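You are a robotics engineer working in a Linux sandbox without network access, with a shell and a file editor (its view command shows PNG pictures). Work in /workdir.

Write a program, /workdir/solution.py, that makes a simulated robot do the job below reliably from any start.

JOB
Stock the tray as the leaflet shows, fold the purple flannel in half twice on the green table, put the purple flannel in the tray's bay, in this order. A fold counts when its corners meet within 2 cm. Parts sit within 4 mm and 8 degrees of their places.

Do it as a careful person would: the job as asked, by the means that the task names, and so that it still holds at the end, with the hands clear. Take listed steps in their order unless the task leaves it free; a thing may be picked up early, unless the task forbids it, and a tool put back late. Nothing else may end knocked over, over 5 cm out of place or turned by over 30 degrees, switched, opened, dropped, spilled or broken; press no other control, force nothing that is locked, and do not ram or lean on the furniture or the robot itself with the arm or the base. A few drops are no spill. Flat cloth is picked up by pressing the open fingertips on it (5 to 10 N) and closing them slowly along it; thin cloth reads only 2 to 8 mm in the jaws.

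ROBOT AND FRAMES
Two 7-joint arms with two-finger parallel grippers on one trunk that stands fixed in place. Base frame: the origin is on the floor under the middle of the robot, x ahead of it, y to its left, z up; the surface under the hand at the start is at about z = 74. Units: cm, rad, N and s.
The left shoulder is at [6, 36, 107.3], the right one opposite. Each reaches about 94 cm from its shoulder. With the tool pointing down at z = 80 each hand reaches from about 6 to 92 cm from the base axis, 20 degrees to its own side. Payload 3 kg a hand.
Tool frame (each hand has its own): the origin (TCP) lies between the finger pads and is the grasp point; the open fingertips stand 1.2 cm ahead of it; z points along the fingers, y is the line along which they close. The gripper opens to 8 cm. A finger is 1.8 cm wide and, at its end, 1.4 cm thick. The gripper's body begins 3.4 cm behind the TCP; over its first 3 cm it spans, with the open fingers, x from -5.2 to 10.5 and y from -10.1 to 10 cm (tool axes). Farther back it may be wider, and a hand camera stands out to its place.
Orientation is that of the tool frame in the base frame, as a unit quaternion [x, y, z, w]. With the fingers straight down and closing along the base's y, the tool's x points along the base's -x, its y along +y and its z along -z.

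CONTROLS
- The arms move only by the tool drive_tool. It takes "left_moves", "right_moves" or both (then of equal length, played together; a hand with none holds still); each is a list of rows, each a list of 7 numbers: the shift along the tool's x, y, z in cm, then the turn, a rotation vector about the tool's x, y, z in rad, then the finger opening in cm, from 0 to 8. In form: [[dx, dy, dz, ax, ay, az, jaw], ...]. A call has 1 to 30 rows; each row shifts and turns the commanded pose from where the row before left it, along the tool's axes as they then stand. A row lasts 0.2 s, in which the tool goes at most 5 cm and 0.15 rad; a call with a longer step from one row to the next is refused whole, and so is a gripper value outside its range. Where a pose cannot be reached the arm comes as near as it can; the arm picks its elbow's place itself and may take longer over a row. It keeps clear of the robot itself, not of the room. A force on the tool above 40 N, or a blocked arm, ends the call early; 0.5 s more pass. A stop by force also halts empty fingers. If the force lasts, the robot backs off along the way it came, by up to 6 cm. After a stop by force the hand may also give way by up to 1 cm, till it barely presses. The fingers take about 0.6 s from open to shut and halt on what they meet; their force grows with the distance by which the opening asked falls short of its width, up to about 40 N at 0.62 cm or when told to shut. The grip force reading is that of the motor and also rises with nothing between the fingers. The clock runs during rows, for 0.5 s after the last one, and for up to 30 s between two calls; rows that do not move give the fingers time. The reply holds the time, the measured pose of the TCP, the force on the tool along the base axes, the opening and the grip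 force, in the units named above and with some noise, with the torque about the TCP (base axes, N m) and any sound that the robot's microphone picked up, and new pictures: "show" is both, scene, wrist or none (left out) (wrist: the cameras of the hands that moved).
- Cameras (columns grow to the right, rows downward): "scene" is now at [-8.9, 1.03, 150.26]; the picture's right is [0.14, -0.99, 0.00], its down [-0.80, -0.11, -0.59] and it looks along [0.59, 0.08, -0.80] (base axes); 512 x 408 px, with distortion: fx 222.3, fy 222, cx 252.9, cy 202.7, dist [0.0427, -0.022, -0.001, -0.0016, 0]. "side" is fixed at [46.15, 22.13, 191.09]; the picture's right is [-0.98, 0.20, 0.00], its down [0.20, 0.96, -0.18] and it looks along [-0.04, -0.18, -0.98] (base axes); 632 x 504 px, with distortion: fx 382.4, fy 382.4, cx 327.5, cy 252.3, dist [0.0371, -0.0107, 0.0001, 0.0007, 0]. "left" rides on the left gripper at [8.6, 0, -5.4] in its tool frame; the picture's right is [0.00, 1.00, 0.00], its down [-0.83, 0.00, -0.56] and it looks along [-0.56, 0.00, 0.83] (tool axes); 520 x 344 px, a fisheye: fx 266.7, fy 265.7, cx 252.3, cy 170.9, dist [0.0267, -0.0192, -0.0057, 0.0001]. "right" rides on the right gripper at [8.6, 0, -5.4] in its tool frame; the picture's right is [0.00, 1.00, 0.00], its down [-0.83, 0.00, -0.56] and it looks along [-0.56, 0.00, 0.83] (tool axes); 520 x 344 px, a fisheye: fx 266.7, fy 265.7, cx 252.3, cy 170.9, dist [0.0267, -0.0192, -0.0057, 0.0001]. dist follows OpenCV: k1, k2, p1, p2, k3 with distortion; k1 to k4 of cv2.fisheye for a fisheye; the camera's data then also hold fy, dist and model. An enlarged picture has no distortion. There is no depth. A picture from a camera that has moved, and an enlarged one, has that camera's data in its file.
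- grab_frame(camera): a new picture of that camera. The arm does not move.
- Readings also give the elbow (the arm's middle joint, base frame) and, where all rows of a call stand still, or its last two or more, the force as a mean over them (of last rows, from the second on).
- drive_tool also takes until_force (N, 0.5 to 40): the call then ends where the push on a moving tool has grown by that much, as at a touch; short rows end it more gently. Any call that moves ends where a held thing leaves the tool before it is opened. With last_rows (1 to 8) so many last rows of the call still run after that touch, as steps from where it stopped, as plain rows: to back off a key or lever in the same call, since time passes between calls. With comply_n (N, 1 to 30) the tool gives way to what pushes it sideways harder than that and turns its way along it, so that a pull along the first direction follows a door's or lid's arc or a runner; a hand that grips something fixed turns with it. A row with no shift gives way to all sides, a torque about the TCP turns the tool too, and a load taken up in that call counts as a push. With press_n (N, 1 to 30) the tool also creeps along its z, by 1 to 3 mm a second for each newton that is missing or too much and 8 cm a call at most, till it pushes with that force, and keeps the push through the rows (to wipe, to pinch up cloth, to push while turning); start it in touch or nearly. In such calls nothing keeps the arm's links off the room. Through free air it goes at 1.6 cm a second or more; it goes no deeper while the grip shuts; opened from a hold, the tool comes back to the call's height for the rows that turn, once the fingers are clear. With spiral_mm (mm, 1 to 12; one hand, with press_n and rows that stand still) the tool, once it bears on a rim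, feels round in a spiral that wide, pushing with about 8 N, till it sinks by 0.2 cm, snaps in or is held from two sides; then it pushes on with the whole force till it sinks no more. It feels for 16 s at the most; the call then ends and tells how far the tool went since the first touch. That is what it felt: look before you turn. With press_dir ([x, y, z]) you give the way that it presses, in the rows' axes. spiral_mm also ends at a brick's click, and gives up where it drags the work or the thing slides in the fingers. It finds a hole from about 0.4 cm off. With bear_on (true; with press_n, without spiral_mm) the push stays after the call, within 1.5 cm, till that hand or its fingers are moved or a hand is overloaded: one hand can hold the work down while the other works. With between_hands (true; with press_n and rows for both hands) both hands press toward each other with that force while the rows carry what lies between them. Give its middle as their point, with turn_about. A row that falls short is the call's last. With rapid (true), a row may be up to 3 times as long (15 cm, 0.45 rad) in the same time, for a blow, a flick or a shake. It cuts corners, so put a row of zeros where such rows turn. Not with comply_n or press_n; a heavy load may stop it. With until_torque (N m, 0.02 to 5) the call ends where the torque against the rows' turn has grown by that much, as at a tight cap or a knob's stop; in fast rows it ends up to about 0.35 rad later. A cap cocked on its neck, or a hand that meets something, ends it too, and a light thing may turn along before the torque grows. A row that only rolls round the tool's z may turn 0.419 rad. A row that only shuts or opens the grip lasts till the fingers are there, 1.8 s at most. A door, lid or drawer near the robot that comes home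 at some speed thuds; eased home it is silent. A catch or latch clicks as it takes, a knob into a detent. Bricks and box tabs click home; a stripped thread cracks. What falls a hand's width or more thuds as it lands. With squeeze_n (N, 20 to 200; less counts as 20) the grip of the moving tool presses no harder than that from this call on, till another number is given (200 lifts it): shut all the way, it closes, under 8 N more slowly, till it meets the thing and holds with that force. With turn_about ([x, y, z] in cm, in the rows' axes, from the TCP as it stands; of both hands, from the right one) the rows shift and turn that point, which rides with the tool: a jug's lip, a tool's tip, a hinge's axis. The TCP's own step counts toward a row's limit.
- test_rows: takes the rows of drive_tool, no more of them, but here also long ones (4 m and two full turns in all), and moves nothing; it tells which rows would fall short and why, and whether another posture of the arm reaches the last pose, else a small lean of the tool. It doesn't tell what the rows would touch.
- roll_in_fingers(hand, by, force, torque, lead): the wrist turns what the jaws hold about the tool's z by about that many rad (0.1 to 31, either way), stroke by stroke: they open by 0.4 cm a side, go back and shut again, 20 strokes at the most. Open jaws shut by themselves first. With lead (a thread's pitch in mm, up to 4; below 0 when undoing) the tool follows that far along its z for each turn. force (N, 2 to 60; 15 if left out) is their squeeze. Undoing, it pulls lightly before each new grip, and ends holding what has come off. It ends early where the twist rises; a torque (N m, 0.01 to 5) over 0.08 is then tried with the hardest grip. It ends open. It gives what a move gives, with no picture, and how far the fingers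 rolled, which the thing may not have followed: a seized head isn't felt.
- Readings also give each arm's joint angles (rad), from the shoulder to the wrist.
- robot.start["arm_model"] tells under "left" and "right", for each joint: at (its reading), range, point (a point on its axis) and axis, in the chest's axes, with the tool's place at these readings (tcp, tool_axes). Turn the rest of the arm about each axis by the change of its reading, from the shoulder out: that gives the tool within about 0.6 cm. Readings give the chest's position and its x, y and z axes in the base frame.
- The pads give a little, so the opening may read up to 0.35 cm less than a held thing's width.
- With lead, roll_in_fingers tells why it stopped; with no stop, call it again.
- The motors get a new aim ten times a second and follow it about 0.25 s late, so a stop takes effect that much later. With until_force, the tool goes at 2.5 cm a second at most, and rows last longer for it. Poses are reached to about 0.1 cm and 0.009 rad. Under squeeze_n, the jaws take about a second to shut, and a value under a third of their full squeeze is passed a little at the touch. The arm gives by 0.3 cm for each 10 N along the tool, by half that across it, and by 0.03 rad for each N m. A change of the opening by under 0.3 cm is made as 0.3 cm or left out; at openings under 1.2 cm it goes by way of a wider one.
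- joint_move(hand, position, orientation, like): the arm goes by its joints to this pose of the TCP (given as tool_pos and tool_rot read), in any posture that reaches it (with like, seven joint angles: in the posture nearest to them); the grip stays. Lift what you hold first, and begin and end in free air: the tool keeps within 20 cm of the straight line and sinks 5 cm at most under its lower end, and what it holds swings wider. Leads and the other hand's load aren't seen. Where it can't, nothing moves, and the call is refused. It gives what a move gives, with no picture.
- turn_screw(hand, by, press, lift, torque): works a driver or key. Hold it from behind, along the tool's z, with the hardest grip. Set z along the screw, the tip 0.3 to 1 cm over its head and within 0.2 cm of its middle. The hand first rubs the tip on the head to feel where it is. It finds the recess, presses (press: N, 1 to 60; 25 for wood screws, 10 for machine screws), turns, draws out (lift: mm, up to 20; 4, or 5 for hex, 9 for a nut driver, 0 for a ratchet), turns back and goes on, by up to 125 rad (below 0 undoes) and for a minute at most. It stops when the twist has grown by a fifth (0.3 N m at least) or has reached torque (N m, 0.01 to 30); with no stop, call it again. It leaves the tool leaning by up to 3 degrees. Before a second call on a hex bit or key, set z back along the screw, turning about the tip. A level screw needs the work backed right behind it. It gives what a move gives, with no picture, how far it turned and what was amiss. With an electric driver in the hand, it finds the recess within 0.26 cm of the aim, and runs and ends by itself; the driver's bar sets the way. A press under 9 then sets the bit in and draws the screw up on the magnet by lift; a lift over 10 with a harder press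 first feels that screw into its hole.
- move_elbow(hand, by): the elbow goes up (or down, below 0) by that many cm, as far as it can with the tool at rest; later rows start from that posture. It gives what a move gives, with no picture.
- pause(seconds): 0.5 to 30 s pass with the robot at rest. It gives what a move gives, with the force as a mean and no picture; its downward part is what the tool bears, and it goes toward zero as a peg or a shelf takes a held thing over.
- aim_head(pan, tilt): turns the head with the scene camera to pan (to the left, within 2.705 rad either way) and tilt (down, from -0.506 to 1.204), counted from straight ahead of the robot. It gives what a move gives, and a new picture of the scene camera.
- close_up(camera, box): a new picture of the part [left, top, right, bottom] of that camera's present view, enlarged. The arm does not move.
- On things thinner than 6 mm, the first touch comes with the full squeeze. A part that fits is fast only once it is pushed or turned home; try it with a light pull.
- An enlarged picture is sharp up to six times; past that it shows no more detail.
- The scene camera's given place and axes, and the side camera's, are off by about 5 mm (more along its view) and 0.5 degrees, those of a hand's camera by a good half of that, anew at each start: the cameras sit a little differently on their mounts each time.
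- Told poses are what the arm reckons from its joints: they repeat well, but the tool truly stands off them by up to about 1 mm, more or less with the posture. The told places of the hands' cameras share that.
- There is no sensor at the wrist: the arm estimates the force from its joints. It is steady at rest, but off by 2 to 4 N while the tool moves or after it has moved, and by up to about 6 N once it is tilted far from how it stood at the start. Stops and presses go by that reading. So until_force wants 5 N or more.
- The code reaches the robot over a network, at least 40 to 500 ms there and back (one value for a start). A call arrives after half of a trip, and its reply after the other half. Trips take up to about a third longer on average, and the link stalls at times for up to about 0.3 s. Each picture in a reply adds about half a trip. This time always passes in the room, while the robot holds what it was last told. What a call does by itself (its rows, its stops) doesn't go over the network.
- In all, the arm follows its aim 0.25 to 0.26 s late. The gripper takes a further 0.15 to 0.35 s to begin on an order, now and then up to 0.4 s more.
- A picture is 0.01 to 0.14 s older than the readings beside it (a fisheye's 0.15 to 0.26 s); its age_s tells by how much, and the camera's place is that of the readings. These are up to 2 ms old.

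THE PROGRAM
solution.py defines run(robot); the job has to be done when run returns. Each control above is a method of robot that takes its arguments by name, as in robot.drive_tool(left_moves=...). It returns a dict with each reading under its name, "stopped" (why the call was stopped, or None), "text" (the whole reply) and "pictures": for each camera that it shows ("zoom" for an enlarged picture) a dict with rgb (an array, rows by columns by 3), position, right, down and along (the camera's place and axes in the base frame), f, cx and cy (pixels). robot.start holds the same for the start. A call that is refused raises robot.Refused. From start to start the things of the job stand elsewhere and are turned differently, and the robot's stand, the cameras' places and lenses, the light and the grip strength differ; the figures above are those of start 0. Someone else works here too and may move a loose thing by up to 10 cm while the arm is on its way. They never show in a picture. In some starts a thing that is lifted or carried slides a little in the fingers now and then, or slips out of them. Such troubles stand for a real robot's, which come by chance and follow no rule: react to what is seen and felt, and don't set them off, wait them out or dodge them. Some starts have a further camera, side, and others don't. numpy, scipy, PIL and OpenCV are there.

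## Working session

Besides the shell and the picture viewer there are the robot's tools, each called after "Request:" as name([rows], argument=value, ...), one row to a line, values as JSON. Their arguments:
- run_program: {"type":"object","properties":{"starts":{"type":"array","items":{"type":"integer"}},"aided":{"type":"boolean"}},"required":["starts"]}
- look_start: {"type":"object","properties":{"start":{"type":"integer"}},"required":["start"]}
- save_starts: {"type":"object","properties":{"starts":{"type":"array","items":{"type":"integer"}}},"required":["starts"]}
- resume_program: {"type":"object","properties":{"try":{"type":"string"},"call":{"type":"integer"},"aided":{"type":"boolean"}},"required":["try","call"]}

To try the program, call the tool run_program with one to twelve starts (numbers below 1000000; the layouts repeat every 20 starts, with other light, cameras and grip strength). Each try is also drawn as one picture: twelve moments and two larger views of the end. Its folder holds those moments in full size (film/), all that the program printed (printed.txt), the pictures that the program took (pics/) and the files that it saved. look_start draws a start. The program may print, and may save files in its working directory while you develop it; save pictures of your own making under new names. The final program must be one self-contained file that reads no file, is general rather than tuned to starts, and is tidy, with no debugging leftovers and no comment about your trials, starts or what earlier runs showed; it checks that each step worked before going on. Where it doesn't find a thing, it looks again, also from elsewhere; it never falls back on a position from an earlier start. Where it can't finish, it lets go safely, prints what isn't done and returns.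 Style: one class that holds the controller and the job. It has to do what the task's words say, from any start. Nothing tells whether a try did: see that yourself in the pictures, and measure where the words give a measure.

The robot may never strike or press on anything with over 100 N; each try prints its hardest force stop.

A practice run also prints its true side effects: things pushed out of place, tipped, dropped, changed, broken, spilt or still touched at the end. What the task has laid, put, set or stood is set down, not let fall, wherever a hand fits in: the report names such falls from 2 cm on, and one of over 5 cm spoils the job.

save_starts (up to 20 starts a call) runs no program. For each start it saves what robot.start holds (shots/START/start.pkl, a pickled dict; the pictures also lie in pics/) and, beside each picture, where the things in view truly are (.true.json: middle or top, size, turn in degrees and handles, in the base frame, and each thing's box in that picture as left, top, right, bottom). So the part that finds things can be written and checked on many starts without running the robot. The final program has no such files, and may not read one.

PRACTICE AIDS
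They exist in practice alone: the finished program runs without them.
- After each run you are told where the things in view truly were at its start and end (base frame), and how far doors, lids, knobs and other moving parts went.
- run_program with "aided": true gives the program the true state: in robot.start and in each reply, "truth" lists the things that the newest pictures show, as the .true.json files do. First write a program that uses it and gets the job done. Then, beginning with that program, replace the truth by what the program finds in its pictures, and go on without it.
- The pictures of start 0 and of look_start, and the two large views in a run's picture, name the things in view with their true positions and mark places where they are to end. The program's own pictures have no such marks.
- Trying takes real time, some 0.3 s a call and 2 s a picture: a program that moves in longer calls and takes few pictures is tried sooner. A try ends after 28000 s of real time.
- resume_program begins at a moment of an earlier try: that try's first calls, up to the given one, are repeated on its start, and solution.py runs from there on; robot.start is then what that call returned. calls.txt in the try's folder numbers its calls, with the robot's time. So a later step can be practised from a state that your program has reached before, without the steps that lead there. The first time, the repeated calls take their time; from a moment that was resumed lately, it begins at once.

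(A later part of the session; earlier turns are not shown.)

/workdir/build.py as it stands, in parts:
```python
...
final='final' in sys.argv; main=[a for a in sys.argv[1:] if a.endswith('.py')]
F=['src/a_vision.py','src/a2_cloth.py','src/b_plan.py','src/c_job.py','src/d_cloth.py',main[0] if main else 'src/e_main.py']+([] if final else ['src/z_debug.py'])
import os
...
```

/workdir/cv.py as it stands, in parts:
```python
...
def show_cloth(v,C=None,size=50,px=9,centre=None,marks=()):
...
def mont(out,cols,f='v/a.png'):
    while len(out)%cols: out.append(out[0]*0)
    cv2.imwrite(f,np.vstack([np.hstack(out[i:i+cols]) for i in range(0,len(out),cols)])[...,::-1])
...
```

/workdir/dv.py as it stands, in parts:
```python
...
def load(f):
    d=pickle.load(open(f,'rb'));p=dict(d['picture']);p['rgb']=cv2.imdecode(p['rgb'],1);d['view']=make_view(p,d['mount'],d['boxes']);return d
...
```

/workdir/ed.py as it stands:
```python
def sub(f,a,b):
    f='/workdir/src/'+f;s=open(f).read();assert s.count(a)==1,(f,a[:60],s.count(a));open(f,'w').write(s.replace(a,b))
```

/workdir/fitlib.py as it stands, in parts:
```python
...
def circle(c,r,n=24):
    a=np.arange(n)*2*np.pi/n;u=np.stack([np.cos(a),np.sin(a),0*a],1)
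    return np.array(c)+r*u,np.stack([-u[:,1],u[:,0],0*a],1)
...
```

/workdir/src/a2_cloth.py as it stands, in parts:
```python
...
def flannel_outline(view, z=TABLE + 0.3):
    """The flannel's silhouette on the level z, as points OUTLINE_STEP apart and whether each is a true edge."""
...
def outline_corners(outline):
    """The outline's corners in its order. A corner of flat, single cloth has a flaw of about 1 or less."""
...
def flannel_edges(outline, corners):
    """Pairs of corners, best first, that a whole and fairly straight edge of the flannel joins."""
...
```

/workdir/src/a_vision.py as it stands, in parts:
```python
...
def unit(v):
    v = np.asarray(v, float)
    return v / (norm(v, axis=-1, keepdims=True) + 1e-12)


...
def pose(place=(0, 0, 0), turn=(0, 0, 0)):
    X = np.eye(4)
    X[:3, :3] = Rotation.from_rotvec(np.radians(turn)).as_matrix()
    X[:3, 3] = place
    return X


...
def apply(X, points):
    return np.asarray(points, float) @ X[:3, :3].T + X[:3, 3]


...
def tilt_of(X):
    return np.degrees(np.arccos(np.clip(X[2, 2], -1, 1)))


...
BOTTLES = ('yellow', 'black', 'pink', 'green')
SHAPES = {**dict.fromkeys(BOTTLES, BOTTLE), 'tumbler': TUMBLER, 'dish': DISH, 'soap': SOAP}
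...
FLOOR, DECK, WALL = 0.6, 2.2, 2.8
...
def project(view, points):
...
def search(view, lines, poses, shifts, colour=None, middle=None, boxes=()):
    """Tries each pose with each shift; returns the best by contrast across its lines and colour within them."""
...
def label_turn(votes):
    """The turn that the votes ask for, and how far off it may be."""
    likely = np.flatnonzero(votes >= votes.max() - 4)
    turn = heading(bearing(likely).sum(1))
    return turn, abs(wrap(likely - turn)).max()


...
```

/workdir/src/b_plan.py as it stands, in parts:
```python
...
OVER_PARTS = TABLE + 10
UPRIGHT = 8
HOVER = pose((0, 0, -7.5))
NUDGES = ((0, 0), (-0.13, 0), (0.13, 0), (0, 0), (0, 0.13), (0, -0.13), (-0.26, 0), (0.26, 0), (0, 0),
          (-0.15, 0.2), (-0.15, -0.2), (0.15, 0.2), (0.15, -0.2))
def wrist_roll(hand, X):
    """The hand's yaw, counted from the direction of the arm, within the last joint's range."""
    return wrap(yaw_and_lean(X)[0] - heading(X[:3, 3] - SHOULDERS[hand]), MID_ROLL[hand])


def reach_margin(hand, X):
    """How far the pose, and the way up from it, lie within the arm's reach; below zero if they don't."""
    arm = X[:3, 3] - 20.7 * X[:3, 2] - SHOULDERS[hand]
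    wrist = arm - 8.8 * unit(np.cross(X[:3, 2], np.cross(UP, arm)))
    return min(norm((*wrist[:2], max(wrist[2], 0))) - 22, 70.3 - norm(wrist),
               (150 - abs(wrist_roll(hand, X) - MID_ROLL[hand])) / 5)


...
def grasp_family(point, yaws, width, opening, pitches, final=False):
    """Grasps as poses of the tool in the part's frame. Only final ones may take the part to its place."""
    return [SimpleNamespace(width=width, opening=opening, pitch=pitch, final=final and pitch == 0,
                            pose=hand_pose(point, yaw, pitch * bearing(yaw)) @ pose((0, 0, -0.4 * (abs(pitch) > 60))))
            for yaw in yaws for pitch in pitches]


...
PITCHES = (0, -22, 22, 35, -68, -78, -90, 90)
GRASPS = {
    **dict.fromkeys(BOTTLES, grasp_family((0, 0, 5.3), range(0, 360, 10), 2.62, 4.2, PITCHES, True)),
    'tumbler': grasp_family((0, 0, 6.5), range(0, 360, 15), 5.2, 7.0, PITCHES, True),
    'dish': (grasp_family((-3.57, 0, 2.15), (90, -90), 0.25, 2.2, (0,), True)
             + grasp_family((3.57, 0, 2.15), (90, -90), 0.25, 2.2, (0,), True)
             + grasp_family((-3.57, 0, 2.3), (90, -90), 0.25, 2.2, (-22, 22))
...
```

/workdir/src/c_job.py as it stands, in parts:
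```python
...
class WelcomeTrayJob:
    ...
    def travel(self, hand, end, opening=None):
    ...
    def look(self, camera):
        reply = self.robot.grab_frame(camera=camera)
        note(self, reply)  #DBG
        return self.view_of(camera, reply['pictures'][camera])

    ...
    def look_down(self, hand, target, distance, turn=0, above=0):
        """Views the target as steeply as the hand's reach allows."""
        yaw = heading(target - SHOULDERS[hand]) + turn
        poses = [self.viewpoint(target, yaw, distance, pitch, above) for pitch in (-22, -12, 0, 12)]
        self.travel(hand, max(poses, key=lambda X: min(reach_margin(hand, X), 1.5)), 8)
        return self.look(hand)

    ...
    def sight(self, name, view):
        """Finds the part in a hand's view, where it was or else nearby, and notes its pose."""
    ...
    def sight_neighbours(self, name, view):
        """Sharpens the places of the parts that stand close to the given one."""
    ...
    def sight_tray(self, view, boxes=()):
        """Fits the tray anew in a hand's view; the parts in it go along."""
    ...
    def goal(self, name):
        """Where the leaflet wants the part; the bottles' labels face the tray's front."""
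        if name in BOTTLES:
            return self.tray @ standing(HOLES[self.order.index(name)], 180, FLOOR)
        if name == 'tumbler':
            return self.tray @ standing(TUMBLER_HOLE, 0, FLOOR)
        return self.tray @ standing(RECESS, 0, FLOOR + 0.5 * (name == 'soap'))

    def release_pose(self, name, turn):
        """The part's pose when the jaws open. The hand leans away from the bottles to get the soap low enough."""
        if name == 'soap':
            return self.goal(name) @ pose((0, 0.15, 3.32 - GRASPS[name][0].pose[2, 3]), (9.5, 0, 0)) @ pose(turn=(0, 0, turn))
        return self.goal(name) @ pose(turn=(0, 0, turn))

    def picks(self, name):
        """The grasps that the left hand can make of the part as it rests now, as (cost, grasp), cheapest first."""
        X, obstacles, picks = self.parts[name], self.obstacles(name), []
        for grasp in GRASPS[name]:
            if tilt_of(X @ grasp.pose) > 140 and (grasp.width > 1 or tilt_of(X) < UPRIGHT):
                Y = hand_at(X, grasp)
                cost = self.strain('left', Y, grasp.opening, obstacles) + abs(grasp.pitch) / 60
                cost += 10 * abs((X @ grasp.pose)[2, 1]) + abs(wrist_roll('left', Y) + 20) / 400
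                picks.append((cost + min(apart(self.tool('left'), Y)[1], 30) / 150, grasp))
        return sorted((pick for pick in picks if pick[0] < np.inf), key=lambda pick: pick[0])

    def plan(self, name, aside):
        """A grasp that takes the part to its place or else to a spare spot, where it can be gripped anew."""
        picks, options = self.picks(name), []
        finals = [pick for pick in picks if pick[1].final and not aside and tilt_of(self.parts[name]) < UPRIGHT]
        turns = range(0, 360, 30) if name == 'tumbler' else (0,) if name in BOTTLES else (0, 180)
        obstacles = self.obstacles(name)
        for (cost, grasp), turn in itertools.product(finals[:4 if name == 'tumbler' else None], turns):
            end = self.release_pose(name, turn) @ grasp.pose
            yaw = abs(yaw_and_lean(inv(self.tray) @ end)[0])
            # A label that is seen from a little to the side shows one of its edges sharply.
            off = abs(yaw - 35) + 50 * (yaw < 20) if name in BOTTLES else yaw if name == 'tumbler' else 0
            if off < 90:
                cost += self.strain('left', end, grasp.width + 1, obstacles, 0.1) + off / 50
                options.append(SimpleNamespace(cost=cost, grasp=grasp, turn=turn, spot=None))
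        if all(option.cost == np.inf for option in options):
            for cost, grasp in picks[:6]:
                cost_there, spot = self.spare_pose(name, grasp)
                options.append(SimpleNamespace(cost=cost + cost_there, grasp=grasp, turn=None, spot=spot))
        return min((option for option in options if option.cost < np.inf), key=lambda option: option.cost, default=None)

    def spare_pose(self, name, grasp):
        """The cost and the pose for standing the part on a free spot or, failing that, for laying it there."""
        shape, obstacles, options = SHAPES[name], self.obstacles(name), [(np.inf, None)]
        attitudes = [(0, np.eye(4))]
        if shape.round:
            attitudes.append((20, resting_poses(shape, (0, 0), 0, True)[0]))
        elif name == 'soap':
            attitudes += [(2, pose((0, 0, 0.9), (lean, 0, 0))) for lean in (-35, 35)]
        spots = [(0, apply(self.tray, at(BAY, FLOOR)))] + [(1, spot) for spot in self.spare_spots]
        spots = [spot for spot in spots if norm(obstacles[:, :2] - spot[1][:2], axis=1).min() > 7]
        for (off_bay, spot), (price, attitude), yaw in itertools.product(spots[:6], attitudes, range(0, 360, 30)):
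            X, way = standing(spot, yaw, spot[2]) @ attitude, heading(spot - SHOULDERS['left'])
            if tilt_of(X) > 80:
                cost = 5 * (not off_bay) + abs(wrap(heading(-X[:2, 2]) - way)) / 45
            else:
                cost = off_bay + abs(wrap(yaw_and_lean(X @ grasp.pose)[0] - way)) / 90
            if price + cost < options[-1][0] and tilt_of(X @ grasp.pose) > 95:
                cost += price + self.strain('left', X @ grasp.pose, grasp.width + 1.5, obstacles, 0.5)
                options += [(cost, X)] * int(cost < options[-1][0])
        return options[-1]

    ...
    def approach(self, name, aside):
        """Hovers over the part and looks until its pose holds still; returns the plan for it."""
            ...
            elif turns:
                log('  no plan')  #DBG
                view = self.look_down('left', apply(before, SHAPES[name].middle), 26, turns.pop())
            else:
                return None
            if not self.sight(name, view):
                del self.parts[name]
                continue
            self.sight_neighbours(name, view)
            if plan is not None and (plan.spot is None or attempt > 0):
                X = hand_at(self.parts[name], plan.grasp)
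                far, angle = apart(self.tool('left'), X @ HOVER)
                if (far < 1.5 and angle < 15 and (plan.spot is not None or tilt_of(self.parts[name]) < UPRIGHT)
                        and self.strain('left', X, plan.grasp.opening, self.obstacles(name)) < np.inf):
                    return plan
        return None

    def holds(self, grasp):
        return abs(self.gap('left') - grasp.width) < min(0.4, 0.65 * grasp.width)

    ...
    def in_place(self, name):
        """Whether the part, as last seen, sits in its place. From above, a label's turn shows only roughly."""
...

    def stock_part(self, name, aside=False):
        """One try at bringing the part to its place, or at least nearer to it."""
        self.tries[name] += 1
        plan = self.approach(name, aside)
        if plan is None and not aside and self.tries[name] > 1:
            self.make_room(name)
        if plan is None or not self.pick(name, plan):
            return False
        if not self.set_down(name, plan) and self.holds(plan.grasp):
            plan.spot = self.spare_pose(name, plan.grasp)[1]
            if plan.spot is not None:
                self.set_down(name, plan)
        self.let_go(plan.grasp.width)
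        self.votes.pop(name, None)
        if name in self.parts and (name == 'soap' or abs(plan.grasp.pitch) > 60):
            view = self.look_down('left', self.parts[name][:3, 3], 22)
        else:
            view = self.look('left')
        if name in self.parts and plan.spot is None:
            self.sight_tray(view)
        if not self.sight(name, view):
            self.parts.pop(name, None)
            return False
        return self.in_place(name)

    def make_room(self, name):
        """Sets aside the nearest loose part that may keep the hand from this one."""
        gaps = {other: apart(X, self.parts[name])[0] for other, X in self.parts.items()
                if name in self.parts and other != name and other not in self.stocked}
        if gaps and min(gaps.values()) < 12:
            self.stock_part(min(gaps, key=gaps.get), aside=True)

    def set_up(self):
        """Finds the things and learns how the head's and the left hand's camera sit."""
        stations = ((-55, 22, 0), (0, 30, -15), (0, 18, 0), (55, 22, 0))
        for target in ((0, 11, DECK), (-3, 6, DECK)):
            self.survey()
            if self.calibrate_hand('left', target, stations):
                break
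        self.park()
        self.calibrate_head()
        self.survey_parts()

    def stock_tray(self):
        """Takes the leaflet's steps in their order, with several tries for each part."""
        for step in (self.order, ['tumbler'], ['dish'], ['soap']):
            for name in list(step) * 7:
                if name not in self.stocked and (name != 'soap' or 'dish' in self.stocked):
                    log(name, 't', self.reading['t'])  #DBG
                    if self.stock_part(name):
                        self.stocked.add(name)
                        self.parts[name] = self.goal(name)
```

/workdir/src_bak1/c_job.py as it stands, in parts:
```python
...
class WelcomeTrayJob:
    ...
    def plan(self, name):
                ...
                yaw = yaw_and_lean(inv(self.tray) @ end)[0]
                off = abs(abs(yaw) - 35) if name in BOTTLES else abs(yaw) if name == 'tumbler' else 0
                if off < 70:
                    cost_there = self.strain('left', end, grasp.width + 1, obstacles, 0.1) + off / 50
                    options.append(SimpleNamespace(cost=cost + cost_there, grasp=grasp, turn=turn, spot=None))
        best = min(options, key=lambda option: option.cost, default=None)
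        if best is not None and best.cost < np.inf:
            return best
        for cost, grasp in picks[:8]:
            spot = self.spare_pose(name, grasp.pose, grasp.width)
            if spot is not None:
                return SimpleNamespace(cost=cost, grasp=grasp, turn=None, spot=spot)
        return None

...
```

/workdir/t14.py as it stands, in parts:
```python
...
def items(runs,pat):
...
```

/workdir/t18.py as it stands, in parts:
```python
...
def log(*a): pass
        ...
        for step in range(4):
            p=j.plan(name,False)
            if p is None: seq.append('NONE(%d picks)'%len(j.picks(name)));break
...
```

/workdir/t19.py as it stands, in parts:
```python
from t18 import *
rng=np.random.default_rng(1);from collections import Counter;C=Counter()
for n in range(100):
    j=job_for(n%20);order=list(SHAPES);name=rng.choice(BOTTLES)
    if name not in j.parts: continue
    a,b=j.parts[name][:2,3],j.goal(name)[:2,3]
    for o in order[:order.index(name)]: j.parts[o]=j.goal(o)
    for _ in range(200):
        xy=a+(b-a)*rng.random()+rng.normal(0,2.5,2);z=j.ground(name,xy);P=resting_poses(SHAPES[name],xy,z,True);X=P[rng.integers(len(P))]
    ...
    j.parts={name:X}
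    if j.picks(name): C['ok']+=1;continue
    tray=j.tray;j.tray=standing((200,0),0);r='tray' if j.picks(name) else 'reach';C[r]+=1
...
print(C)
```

```bash
cd /workdir; cat > /tmp/e.py <<'E'
from ed import sub
sub('b_plan.py',"""    **dict.fromkeys(BOTTLES, grasp_family((0, 0, 5.3), range(0, 360, 10), 2.62, 4.2, PITCHES, True)),
""","""    **dict.fromkeys(BOTTLES, grasp_family((0, 0, 5.3), range(0, 360, 10), 2.62, 4.2, PITCHES, True)
                    + [grasp for z in (1.3, 3.3, 5.3)
                       for grasp in grasp_family((0, 0, z), range(0, 360, 10), 2.62, 3.2, (-68, -90, 90, 115, -115, 65))]),
""")
sub('c_job.py','''    def picks(self, name):
        """The grasps that the left hand can make of the part as it rests now, as (cost, grasp), cheapest first."""
        X, obstacles, picks = self.parts[name], self.obstacles(name), []
        for grasp in GRASPS[name]:
            if tilt_of(X @ grasp.pose) > 140 and (grasp.width > 1 or tilt_of(X) < UPRIGHT):
''','''    def picks(self, name, *without):
        """The grasps that the left hand can make of the part as it rests now, as (cost, grasp), cheapest first."""
        X, obstacles, picks = self.parts[name], self.obstacles(name, *without), []
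        for grasp in GRASPS[name]:
            if (tilt_of(X @ grasp.pose) > 140 and (grasp.width > 1 or tilt_of(X) < UPRIGHT)
                    and (abs((X @ grasp.pose)[2, 1]) < 0.09 or not SHAPES[name].round or tilt_of(X) < 45)):
''')
sub('c_job.py','''                cost += 10 * abs((X @ grasp.pose)[2, 1]) + abs(wrist_roll('left', Y) + 20) / 400
''','''                cost += 10 * abs((X @ grasp.pose)[2, 1]) + abs(wrist_roll('left', Y) + 20) / 400
                cost += 2 * (grasp.opening < grasp.width + 1)
''')
sub('c_job.py','''            for cost, grasp in picks[:6]:
                cost_there, spot = self.spare_pose(name, grasp)
''','''            for cost, grasp in picks[:8]:
                cost_there, spot = self.spare_pose(name, grasp, aside)
''')
sub('c_job.py','''    def plan(self, name, aside):
        """A grasp that takes the part to its place or else to a spare spot, where it can be gripped anew."""
''','''    def plan(self, name, aside):
        """A grasp that takes the part to its place or else to a spare spot, where it can be gripped anew.

        aside is None, or the place that the part only has to be taken away from.
        """
''')
sub('c_job.py',"pick[1].final and not aside and","pick[1].final and aside is None and")
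sub('c_job.py',"    def spare_pose(self, name, grasp):","    def spare_pose(self, name, grasp, aside=None):")
sub('c_job.py','''        spots = [spot for spot in spots if norm(obstacles[:, :2] - spot[1][:2], axis=1).min() > 7]
''','''        spots = [(off_bay, spot) for off_bay, spot in spots if norm(obstacles[:, :2] - spot[:2], axis=1).min() > 7
                 and (aside is None or norm(spot - aside) > 17)]
''')
sub('c_job.py','''    def stock_part(self, name, aside=False):
        """One try at bringing the part to its place, or at least nearer to it."""
        self.tries[name] += 1
        plan = self.approach(name, aside)
        if plan is None and not aside and self.tries[name] > 1:
            self.make_room(name)
''','''    def stock_part(self, name, aside=None):
        """One try at bringing the part to its place, or at least nearer to it."""
        self.tries[name] += 1
        plan = self.approach(name, aside)
        if plan is None and aside is None and name in self.parts and self.tries[name] > 1 and self.make_room(name):
            plan = self.approach(name, aside)
''')
s=open('src/c_job.py').read()
a=s.index('    def make_room');b=s.index('    def set_up')
s=s[:a]+'''    def make_room(self, name):
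        """Sets aside the fewest parts that keep the hand from this one; tells whether there were any."""
        place = self.parts[name][:3, 3]
        near = [other for other, X in self.parts.items() if other != name and norm(X[:3, 3] - place) < 19]
        near.sort(key=lambda other: other in self.stocked)
        for blockers in (group for count in range(4) for group in itertools.combinations(near, count)):
            if self.picks(name, *blockers):
                for other in blockers:
                    log('  aside', other)  #DBG
                    self.stocked.discard(other)
                    self.stock_part(other, place)
                return bool(blockers)
        return False

'''+s[b:]
a=s.index('    def stock_tray')
s=s[:a]+'''    def stock_tray(self):
        """Takes the leaflet's steps in their order, with several tries for each part."""
        while True:
            steps = [[name for name in step if name not in self.stocked and self.tries[name] < TRIES]
                     for step in (self.order, ['tumbler'], ['dish'], ['soap'] * ('dish' in self.stocked))]
            if not any(steps):
                return
            name = min(next(step for step in steps if step), key=self.tries.get)
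            log(name, 't', self.reading['t'])  #DBG
            if self.stock_part(name):
                self.stocked.add(name)
                self.parts[name] = self.goal(name)

    def check_tray(self):
        """Looks at the stocked parts once more; one that two views show out of its place no longer counts."""
        doubted = set(self.stocked)
        for turn in (0, -45):
            if doubted:
                view = self.look_down('left', apply(self.tray, (0, 11, DECK)), 27, turn)
                self.sight_tray(view)
                self.votes = {}
                doubted = {name for name in doubted if not (self.sight(name, view) and self.in_place(name))}
        self.stocked -= doubted
        self.parts.update({name: self.goal(name) for name in self.stocked})
'''
open('src/c_job.py','w').write(s)
sub('b_plan.py',"UPRIGHT = 8\n","UPRIGHT = 8\nTRIES = 9\n")
sub('c_job.py',"pose((0, 0.15, 3.32","pose((0.15, 0.2, 3.32")
sub('c_job.py','''            self.sight_neighbours(name, view)
            if plan is not None and (plan.spot is None or attempt > 0):
''','''            self.sight_neighbours(name, view)
            if (plan is not None and plan.spot is None and attempt in (1, 2) and name in self.votes
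                    and 7 < label_turn(self.votes[name])[1] < 25):
                self.look_at_label(name, plan.grasp)
            elif plan is not None and (plan.spot is None or attempt > 0):
''')
sub('c_job.py','''    def holds(self, grasp):''','''    def look_at_label(self, name, grasp):
        """Looks from further round the bottle, where an edge of the label shows."""
        poses = [self.parts[name] @ pose(turn=(0, 0, turn)) @ grasp.pose @ HOVER for turn in (-35, 35)]
        self.travel('left', max(poses, key=lambda X: reach_margin('left', X)))
        self.sight(name, self.look('left'))

    def holds(self, grasp):''')
E
python3 /tmp/e.py; python3 build.py m_exp.py; sed -i 's/j.plan(name,False)/j.plan(name,None)/' t18.py; python3 t19.py | tail -14; for s in 51 54 56 58; do echo == $s; grep -A0 -E 'SHORT|untangle|ABANDON' runs/025_start$s/log.txt | cut -c1-170 | head -8; done
```

```text
1886 lines
0 tray abs [50. 38.] rel [-5. 21.] cap 12 74.0
10 tray abs [46. 36.] rel [-14.   9.] cap -84 74.0
11 tray abs [59. 38.] rel [-6. 21.] cap -12 74.0
13 tray abs [37. 31.] rel [-13.   9.] cap -84 74.0
3 tray abs [49. 42.] rel [-6. 10.] cap -168 75.4
16 reach abs [30. 43.] rel [-20.  16.] cap -60 74.0
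Counter({'ok': 94, 'tray': 5, 'reach': 1})
== 51
  SHORT [6.14 1.94] [array([ 49.44, -26.18,  84.35])]
  untangle left [0.742, 0.869, 0.204, 1.302, -0.194, 0.99, 1.792] [0.96 0.3  0.   2.   0.   1.2  1.8 ]
  SHORT [6.15 1.96] [array([ 49.44, -26.18,  84.35])]
--
  SHORT [5.24 0.36 9.59 2.32] [array([ 74.34, -33.27,  77.35]), array([ 50.35, -25.75,  77.35])]
  SHORT [83.82 30.96] [array([ 35.,  65., 112.])]
  untangle left [0.792, 0.262, 0.37, 2.096, -0.133, 0.801, 1.784] [-0.79  0.3   0.    2.    0.    1.2  -0.79]
--
== 54
  SHORT [2.81 3.57] [array([ 52.42, -10.64,  84.35])]
  untangle left [2.857, -1.583, -1.583, 1.707, -1.585, 1.562, -1.333] [ 0.79  0.3   0.    2.    0.    1.2  -2.03]
--
  SHORT [0.86 0.67 0.58 0.11] [array([49.85, -6.7 , 85.68]), array([ 49.6 , -31.42,  85.43])]
--
  SHORT [0.79 1.47 0.97 1.8 ] [array([50.44, -7.36, 76.62]), array([ 50.81, -32.82,  76.64])]
  SHORT [1.29 2.07 1.57 2.45] [array([50.44, -7.36, 85.62]), array([ 50.81, -32.82,  85.64])]
== 56
  SHORT [12.71 10.44] [array([ 28.86, -18.63,  84.35])]
  untangle left [2.857, -1.48, -1.587, 2.035, -1.499, 1.518, 0.19] [ 1.17  0.3   0.    2.    0.    1.2  -0.57]
--
  SHORT [ 23.16 153.09  45.26  89.54] [array([ 35.5 ,   1.45, 106.  ]), array([ 35.5 , -23.55, 106.  ])]
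  ABANDON [0.55, 0.27]
  SHORT [87.95 45.28] [array([ 35.,  65., 112.])]
  untangle left [2.044, 0.232, -0.625, 2.208, 0.201, 0.752, 2.075] [-0.79  0.3   0.    2.    0.    1.2  -0.79]
--
== 58
  SHORT [21.84 13.11] [array([ 33.55, -24.84,  84.35])]
  untangle left [2.857, -1.436, -1.597, 1.819, -1.449, 1.515, 0.374] [ 1.15  0.3   0.    2.    0.    1.2  -0.24]
```

```bash
cd /workdir; sed -n 100,104p runs/025_start54/calls.txt | cut -c1-250; grep -h 'untangle' runs/02[345]_*/log.txt | awk '{print $2}' | sort | uniq -c; grep -h 'untangle right' runs/02[345]_*/log.txt | head -8; python3 - <<'E'
import re,glob,numpy as np
Z=[]
for f in glob.glob('runs/02[45]_*/log.txt'):
    for l in open(f):
        m=re.search(r'see .*own (\[\[.*\]\]) GAP (\S+)',l)
        if m:
            C=np.array(eval(m.group(1)))
            if np.ptp(C[:,:2],axis=0).max()<4: Z.append(np.sort(C[:,2])-74)
print(np.round(Z,1)[:12])
E
```

```text
100 206.6 s drive_tool
101 208.5 s drive_tool
102 208.9 s grab_frame
103 213.0 s drive_tool
104 213.4 s grab_frame
     15 left
[[0.3 0.6 2.2 2.5]
 [0.8 0.9 2.6 3.3]
 [0.3 0.8 2.  3.2]
 [1.6 1.7 3.2 4.6]
 [0.3 0.8 1.6 3.2]
 [0.3 1.3 2.2 2.3]
 [0.3 1.  2.4 2.4]
 [0.4 1.4 2.3 2.4]
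 [1.4 1.7 2.2 3.2]
 [0.3 2.  2.  4.3]
 [0.9 0.9 1.4 2.6]
 [0.3 1.1 1.6 1.7]]
```

```bash
cd /workdir; python3 - <<'E'
import re,glob,numpy as np
np.set_printoptions(precision=1,suppress=True,linewidth=200)
for f in sorted(glob.glob('runs/02[345]_*/log.txt')):
    s=''
    for l in open(f):
        m=re.search(r'see .*own (\[\[.*\]\]) GAP (\S+)',l)
        if m:
            C=np.array(eval(m.group(1)))
            if np.ptp(C[:,:2],axis=0).max()<4: s+=' %s g%s'%(np.sort(C[:,2])-74,m.group(2))
    if s: print(f[5:16],s[:170])
E
python3 - <<'E'
import pickle,glob
d=pickle.load(open(sorted(glob.glob('/workdir/runs/024_start40/d*.pkl'))[-1],'rb'));print(d['truth']['purple flannel']);print(d['truth'].get("tray's bay"))
E
cat gc.py
```

```text
023_start35  [0.3 1.3 2.3 2.7] g2.22 [0.9 1.5 1.8 3.1] g4.22
024_start38  [0.3 1.1 1.1 1.8] g2.91 [0.9 1.8 2.  3.9] g4.46
024_start39  [0.3 2.  2.  4.3] g3.77 [0.9 0.9 1.4 2.6] g3.76
024_start40  [0.3 0.8 1.1 2.8] g2.86
024_start41  [0.3 1.  2.4 2.4] g2.11
024_start42  [0.3 0.6 2.2 2.5] g1.12 [0.8 0.9 2.6 3.3] g3.13
024_start43  [0.3 0.6 1.1 2.7] g2.06 [0.9 1.1 1.6 3.5] g2.04
024_start45  [0.3 1.1 1.6 1.7] g2.14 [0.9 1.9 2.2 3.3] g2.81
024_start46  [0.3 0.8 2.  3.2] g1.36 [1.6 1.7 3.2 4.6] g2.19
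024_start48  [0.3 1.3 2.2 2.3] g2.50
024_start49  [0.4 1.4 2.3 2.4] g1.12 [1.4 1.7 2.2 3.2] g4.30
025_start54  [0.3 0.8 1.4 3.3] g1.75 [0.3 0.8 1.7 2.8] g1.40
025_start57  [0.3 0.9 1.5 3.2] g1.41 [0.3 0.3 0.7 3.1] g2.34 [0.3 0.5 0.6 2.5] g3.26 [0.3 0.4 0.4 2.5] g2.75
025_start59  [0.3 0.8 1.6 3.2] g1.14
{'name': 'purple flannel', 'centre': [46.4, -11.9, 75.3], 'corners': [[54.1, -5.4, 77.2], [41.0, -2.9, 75.1], [38.9, -19.4, 75.5], [53.8, -18.9, 75.1]], 'top_z': 77.3, 'own_corners': [[40.0, -5.1, 76.8], [39.8, -5.5, 74.3], [40.3, -5.6, 74.8], [41.0, -2.9, 75.1]], 'lies_open': 0.28}
{'name': "tray's bay", 'top': [55.4, 9.8, 74.6], 'size': [20.0, 20.4], 'yaw': -90.0}
from dv import *
out=[]
for run in sys.argv[1:]:
    L=open(run+'/log.txt','rb').read();S=[]
    for f in sorted(glob.glob(run+'/d*.pkl')):
        d=pickle.load(open(f,'rb'))
        if d['name']=='cloth': S.append((L[:d['line']].decode().splitlines()[-1],f))
    for i,(l,f) in enumerate(S):
        if 'GAP' in l and i+1<len(S) and 'hover' in S[i+1][0]:
            d=load(S[i+1][1]);v=d['view'];C=np.array(d['truth']['purple flannel']['own_corners']);P=project(v,C)
            k=np.argsort(P[:,0]+0*P[:,1]);P=P[in_picture(v,P)]
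            if not len(P): continue
            c=P.mean(0).astype(int);x0,y0=np.clip(c-60,0,(520-120,344-120));im=cv2.resize(v.rgb[y0:y0+120,x0:x0+120],None,fx=3,fy=3,interpolation=cv2.INTER_CUBIC)
            im=np.uint8(np.clip(im*1.5,0,255))
            for p in P: cv2.circle(im,tuple(int(t) for t in (p-(x0,y0)+.5)*3),2,(0,255,0),1)
            out.append(im)
while len(out)%4: out.append(out[0]*0)
cv2.imwrite('v/a.png',np.vstack([np.hstack(out[i:i+4]) for i in range(0,len(out),4)])[...,::-1])
```

```bash
cd /workdir; cat > gd.py <<'E'
from dv import *
# python3 gd.py regex n runs... : crops round the flannel in raw views
out=[]
for run in sys.argv[3:]:
    L=open(run+'/log.txt','rb').read();S=[]
    for f in sorted(glob.glob(run+'/d*.pkl')):
        d=pickle.load(open(f,'rb'))
        if d['name']=='cloth': S.append((L[:d['line']].decode().splitlines()[-1],f,d))
    n=0
    for l,f,d in S:
        t=d['truth'].get('purple flannel')
        if not t: continue
        C=np.array(t['own_corners'])
        if re.search(sys.argv[1],l) and np.ptp(C[:,:2],axis=0).max()<5 and n<int(sys.argv[2]):
            n+=1;d=load(f);v=d['view'];P=project(v,C);c=project(v,np.array([t['centre']]))[0].astype(int);h=int(np.clip(14*267/norm(v.eye-t['centre']),60,170))
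            x0,y0=np.clip(c-h,0,(520-2*h,344-2*h));z=380/(2*h);im=cv2.resize(v.rgb[y0:y0+2*h,x0:x0+2*h],(380,380),interpolation=cv2.INTER_CUBIC)
            im=np.uint8(255*(im/255.)**.6)
            for p in P: cv2.circle(im,tuple(int(t) for t in (p-(x0,y0)+.5)*z),2,(0,255,0),1)
            cv2.putText(im,run[-2:]+f[-8:-4]+l[:7]+str((np.sort(C[:,2])-74).round(1)),(3,14),0,.45,(0,0,0),1);out.append(im)
while len(out)%4: out.append(out[0]*0)
cv2.imwrite('v/a.png',np.vstack([np.hstack(out[i:i+4]) for i in range(0,len(out),4)])[...,::-1])
E
python3 gd.py 'see|hover' 2 runs/025_start5[479] runs/024_start4[256]
```

```text
(no output)
```

View /workdir/v/a.png

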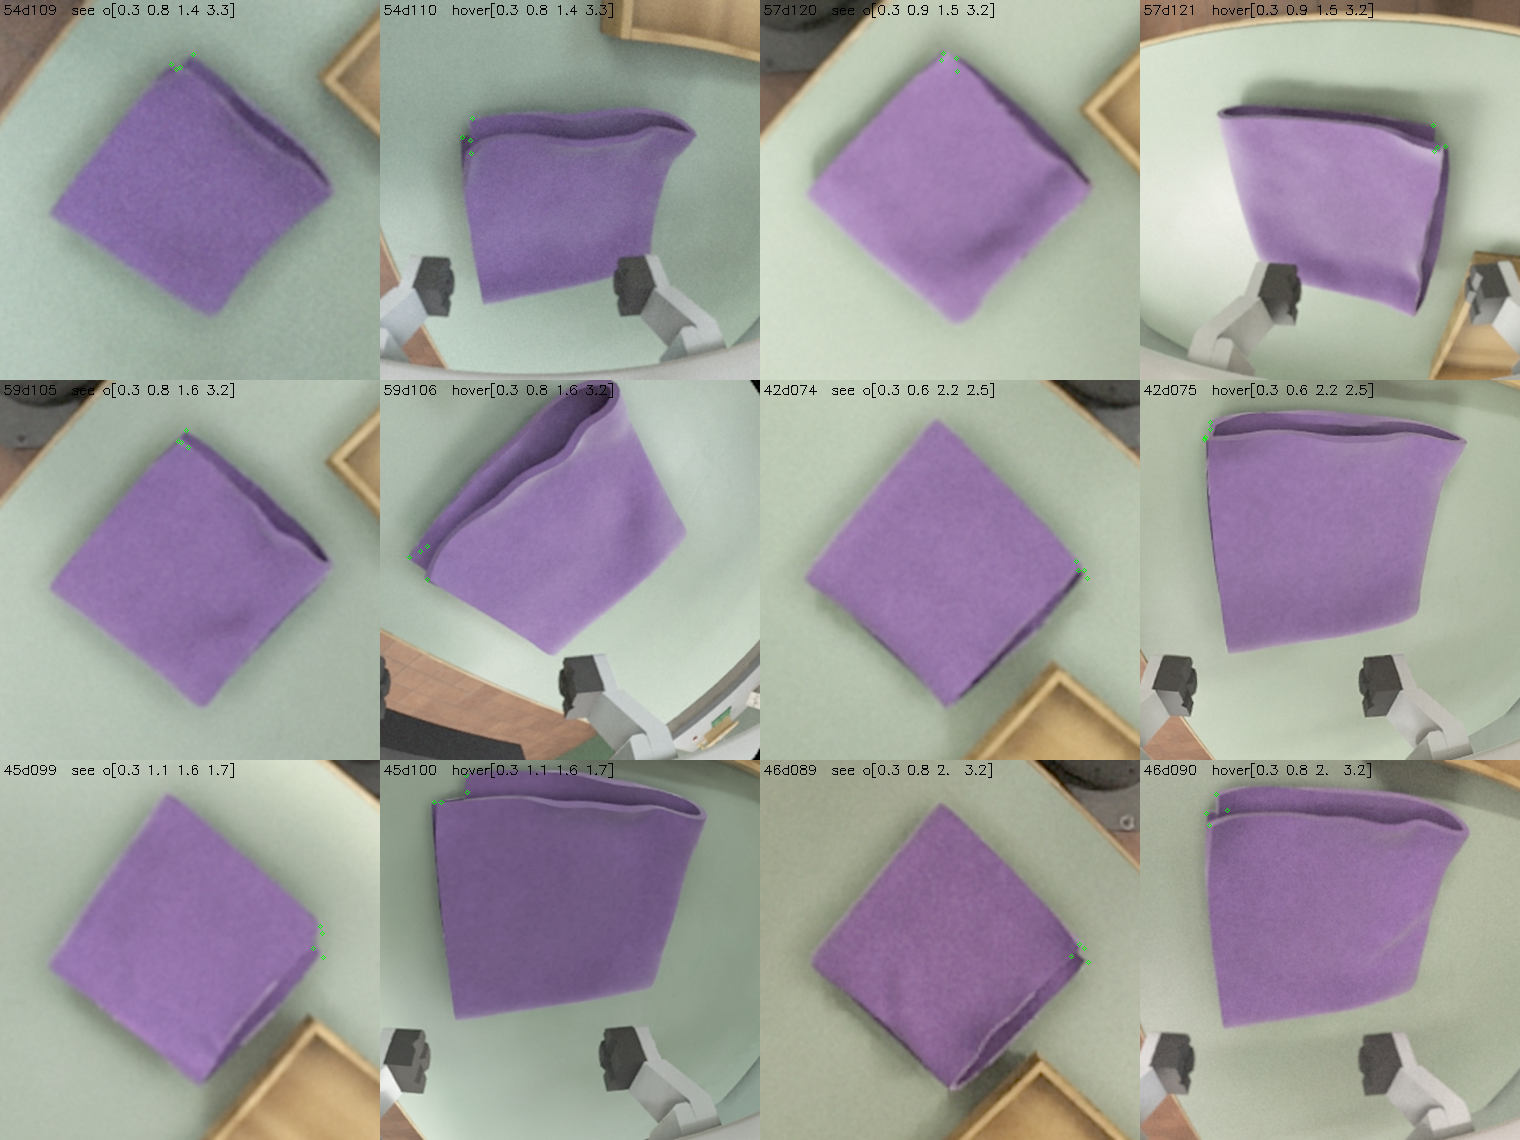

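```bash
cd /workdir; cat > ge.py <<'E'
from dv import *
np.set_printoptions(precision=1,suppress=True,linewidth=200)
R=[];S={}
for run in sorted(glob.glob(sys.argv[1])):
    L=open(run+'/log.txt','rb').read();seq=[]
    for f in sorted(glob.glob(run+'/d*.pkl')):
        d=pickle.load(open(f,'rb'))
        if d['name']!='cloth': continue
        l=L[:d['line']].decode().splitlines()[-1]
        if not l.startswith('  see') or 'GAP' in l: continue
        d=load(f);o=flannel_outline(d['view'])
        if o is None or o.seen.mean()<.97: continue
        C=np.array(d['truth']['purple flannel']['own_corners']);K=outline_corners(o);E=flannel_edges(o,K)
        for k in K:
            D=norm(C[:,:2]-k.tip,axis=1);k.id=D.argmin() if D.min()<1.6 else -1;k.n=(D<3).sum()
        ok=[]
        for a,b in E:
            good=a.id>=0 and b.id>=0 and a.id!=b.id and a.n==1 and b.n==1 and norm(a.tip-b.tip)<32
            R.append((o.area/900,max(a.flaw,b.flaw),good));ok.append('+' if good else '-')
        seq.append('%d%s'%(o.area/9,''.join(ok)))
    print(run[5:],' '.join(seq))
R=np.array(R)
for lo,hi in((0,.5),(.5,.6),(.6,.7),(.7,.8),(.8,1.1)):
    for f0,f1 in((0,1.5),(1.5,2.5),(2.5,3.5)):
        m=(R[:,0]>=lo)&(R[:,0]<hi)&(R[:,1]>=f0)&(R[:,1]<f1);print('%d/%d'%(R[m,2].sum(),m.sum()),end='  ')
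    print('area',lo,hi)
E
python3 ge.py 'runs/02[345]_*'
```

```text
023_start34 35- 58- 94++ 95++ 95++ 96++ 96++++ 96++++ 98++++
023_start35 37 57- 58- 83+- 85++- 46+
023_start36 34- 35 35 38+ 39+ 40+ 40+ 41+ 44+
023_start37 36 45 80+- 90++ 89++- 90++- 90++- 90++- 98++++
024_start38 36- 63- 65- 94++++ 93++++
024_start39 37- 54 89-+ 96++++ 96++++
024_start40 36 77+- 64- 91++- 81+++ 79+++ 96++++ 96++++
024_start41 36 77+ 78+- 87++ 86++- 88++- 89++- 89++-
024_start42 38 53- 54- 81+- 96++ 94++- 99++++
024_start43 32 61+ 88++ 95++++
024_start44 
024_start45 37 79+- 80++ 99++++ 98++++ 100++++
024_start46 37 77+ 95++- 93++- 95++ 99++++
024_start47 36 58- 61- 82-- 94++- 93++- 99++++ 99--+ 99--+ 99--+
024_start48 36- 59- 61- 95++++ 95++++
024_start49 36 60- 64- 81+- 94++ 98++++ 98++++
025_start50 37
025_start51 36 67+- 70-+ 85++ 67- 66- 66- 66- 66- 66- 66-+ 90+-+ 92++ 91++ 77++
025_start52 35- 60- 62- 88++- 96++++ 49-+ 39- 40- 41- 50-+ 50-+ 50- 48-+ 49-+ 49-+ 54- 57- 57--
025_start53 39 60- 94+-- 93-+- 97++++ 100++++ 47 43 42- 43 59- 61- 62- 61- 62-
025_start54 35- 54- 58- 63- 63- 98++++
025_start55 36- 58- 59- 83+- 85+- 95++ 94++- 94++- 94++ 94++ 98++++ 76+- 78+-+
025_start56 34- 60- 92++++ 93++++ 85+++ 96++++ 97++++ 61+- 97++++
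025_start57 36 60- 66- 91++- 98++++
025_start58 37- 65- 67+ 96++++ 97-++- 76+- 91+- 74+-
025_start59 36- 62- 65- 90++- 98++++
025_start60 37 79+ 93++- 91++- 98++++ 99++++ 54+- 38+- 54+-- 54+-- 60+-
025_start61 37 79+ 92++- 90++- 93++- 92++- 93++ 93++- 93++ 93++- 93++ 93++- 100++++ 38--
4/10  6/20  2/4  area 0 0.5
1/2  3/23  1/4  area 0.5 0.6
3/12  2/24  1/2  area 0.6 0.7
14/15  4/8  0/3  area 0.7 0.8
209/219  59/92  1/10  area 0.8 1.1
```

```bash
cd /workdir; cat > gf.py <<'E'
from cv import *
# python3 gf.py run:first:last ... : 'see' states with the following action
out=[]
for a in sys.argv[1:]:
    run,i0,i1=a.split(':');run='runs/'+run;L=open(run+'/log.txt','rb').read();n=0
    for f in sorted(glob.glob(run+'/d*.pkl')):
        d=pickle.load(open(f,'rb'))
        if d['name']!='cloth' or not L[:d['line']].decode().splitlines()[-1].startswith('  see'): continue
        n+=1
        if not int(i0)<=n<=int(i1): continue
        nxt=L[d['line']:].decode().split('  see')[0];m=re.search(r'drag \[\s*(\S+)\s+(\S+)\s*\].*to \[\s*(\S+)\s+(\S+)\s*\].*',nxt)
        d=load(f);t=d['truth'].get('purple flannel');o=flannel_outline(d['view'])
        if o is None: continue
        im=show_cloth(d['view'],t and t['own_corners'],50,6);q=lambda p:(int((o.middle[1]+25-p[1])*6),int((o.middle[0]+25-p[0])*6))
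        if m: p=np.array(m.groups(),float);cv2.arrowedLine(im,q(p[:2]),q(p[:2]+unit(p[2:]-p[:2])*9),(255,120,0),2)
        cv2.putText(im,'%s#%d a%d %s %s'%(run[-2:],n,o.area/9,o.middle.round().astype(int),' '.join(sorted(set(re.findall('LIFT|LAY|SHORT|ABANDON|servo',nxt))))),(3,14),0,.42,(0,0,0),1);out.append(im)
mont(out[:20],5)
E
python3 gf.py 025_start53:7:16 025_start51:5:7 025_start52:10:16
```

```text
(no output)
```

View /workdir/v/a.png

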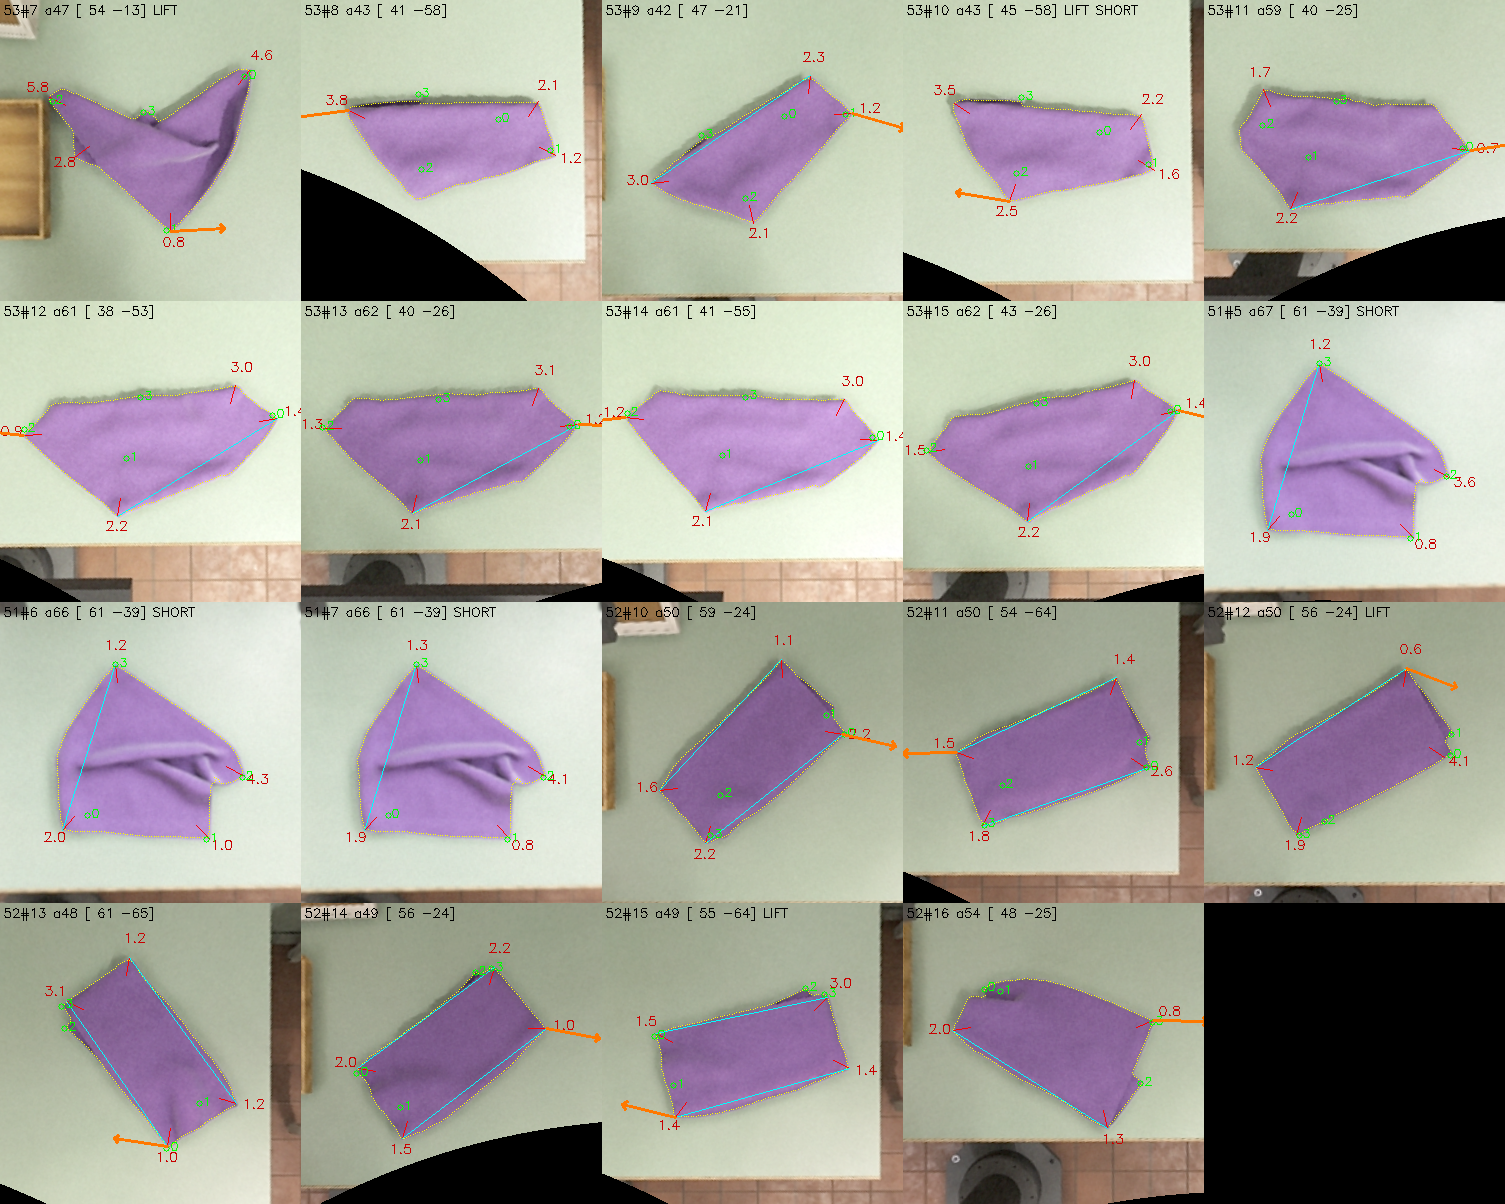

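```bash
cd /workdir; grep -h '^REL A' runs/025_*/log.txt | cut -c5-200; grep -c 'left the tool' runs/02[345]_*/log.txt | grep -v ':0'; for s in 54 57 59; do grep -E '^  (see|hover|servo2) |end|pinch|CARRY' runs/025_start$s/log.txt | tail -22 | grep -A12 -m1 'pinch 2' | cut -c1-210 | head -5;  grep -B3 -m1 'pinch 2' runs/025_start$s/log.txt | cut -c1-200 | head -1; done
```

```text
A 2.1 25.6 -15 0 0.38 0.24 0.21 -0.17 -1.22 3.54 -1.05 2.4 -1.73 -1.86 0.34 0.01 0.17 -0.16 -0.87 2.04 4.38 2.0 -2.84 1.7 0.31 -0.09
A 2.8 24.9 0 1 0.51 0.27 -0.12 0.06 -1.22 -1.89 1.6 0.9 0.0 0.0 0.32 0.1 -0.15 -0.02 -1.43 -2.19 1.93 1.5 0.0 -0.1 0.07 -0.04
A 2.1 24.9 -15 0 0.27 0.53 -0.02 -0.34 -1.39 -3.23 0.08 0.8 -0.16 -1.4 0.33 0.25 0.09 -0.17 -1.31 -4.44 2.74 0.8 -2.58 0.77 -0.02 0.01
A 3.5 25.6 -15 0 0.31 0.59 0.03 -0.4 -1.3 -2.34 1.72 0.8 0.0 0.0 0.2 0.02 0.3 -0.08 -1.46 -4.8 0.19 0.8 0.0 0.0 0.48 0.08
A 2.8 24.9 0 1 0.43 0.43 -0.04 -0.03 -1.21 -1.58 1.63 0.8 -0.7 0.08 0.24 -0.08 -0.14 -0.09 -1.1 -1.91 1.26 2.1 -0.41 -0.19 0.44 0.29
A 2.8 25.6 0 0 0.27 0.6 0.03 0.15 -1.34 -0.83 1.58 1.0 0.71 0.18 0.37 0.11 -0.17 -0.02 -1.16 -2.53 1.6 1.0 0.1 0.0 0.38 -0.24
A 3.5 24.9 20 0 0.28 0.56 0.45 0.49 -0.1 -5.9 1.62 1.3 -0.33 -0.58 0.31 0.12 -0.38 0.52 -1.18 -3.64 1.65 0.9 -0.02 0.4 0.25 0.04
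A 2.8 24.9 0 1 0.42 0.36 -0.1 0.04 -1.25 -1.86 1.39 0.9 -0.2 -0.09 0.23 -0.01 -0.09 0.09 -1.19 -2.64 1.92 0.9 0.0 0.0 0.35 0.19
A 2.1 24.2 -15 0 0.23 0.49 0.23 -0.26 -1.28 -4.66 2.1 3.7 -2.17 -1.29 0.47 0.12 0.04 -0.24 -1.23 5.39 0.95 1.4 -2.54 0.67 -0.1 -0.27
runs/023_start36/log.txt:2
runs/023_start37/log.txt:1
runs/024_start38/log.txt:1
runs/024_start39/log.txt:1
runs/024_start44/log.txt:1
runs/025_start50/log.txt:1
runs/025_start60/log.txt:2
    pinch 2 0.84
  servo2 open 0.25 own [[40.9, -7.1, 74.3], [42.5, -12.8, 79.6], [42.2, -10.3, 80.5], [41.7, -7.2, 74.9]]
    end [ 47.93 -10.09  77.9 ] first [ 40.66 -36.5 ] last [40.42 -6.95]
  see open 0.26 own [[40.9, -7.2, 74.3], [41.4, -6.8, 77.3], [41.6, -5.6, 75.4], [41.4, -7.2, 74.8]] GAP 1.75
  hover open 0.26 own [[40.9, -7.2, 74.3], [41.4, -6.8, 77.3], [41.6, -5.6, 75.4], [41.4, -7.2, 74.8]]
  hover open 0.52 own [[41.0, -6.4, 74.3], [41.4, -36.0, 74.3], [42.0, -35.0, 75.5], [41.7, -6.6, 74.9]]
  hover open 0.52 own [[40.4, -27.7, 76.1], [39.4, -29.4, 74.3], [39.7, 0.1, 74.3], [41.4, 0.2, 74.8]]
    pinch 2 1.1
  servo2 open 0.26 own [[41.0, -4.6, 80.2], [42.5, -9.2, 78.3], [40.8, -2.3, 74.3], [41.8, -2.4, 74.9]]
    end [48.31 -5.02 77.85] first [ 41.81 -31.81] last [40.6  -2.14]
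  see open 0.27 own [[40.6, -1.6, 75.6], [40.9, -2.6, 77.2], [40.8, -2.4, 74.3], [41.5, -2.3, 74.8]] GAP 1.14
  hover open 0.27 own [[40.6, -1.6, 75.6], [40.9, -2.6, 77.2], [40.8, -2.4, 74.3], [41.5, -2.3, 74.8]]
  hover open 0.51 own [[41.8, -30.2, 74.9], [41.9, -31.4, 74.3], [40.8, -1.9, 74.3], [41.8, -1.9, 74.9]]
```

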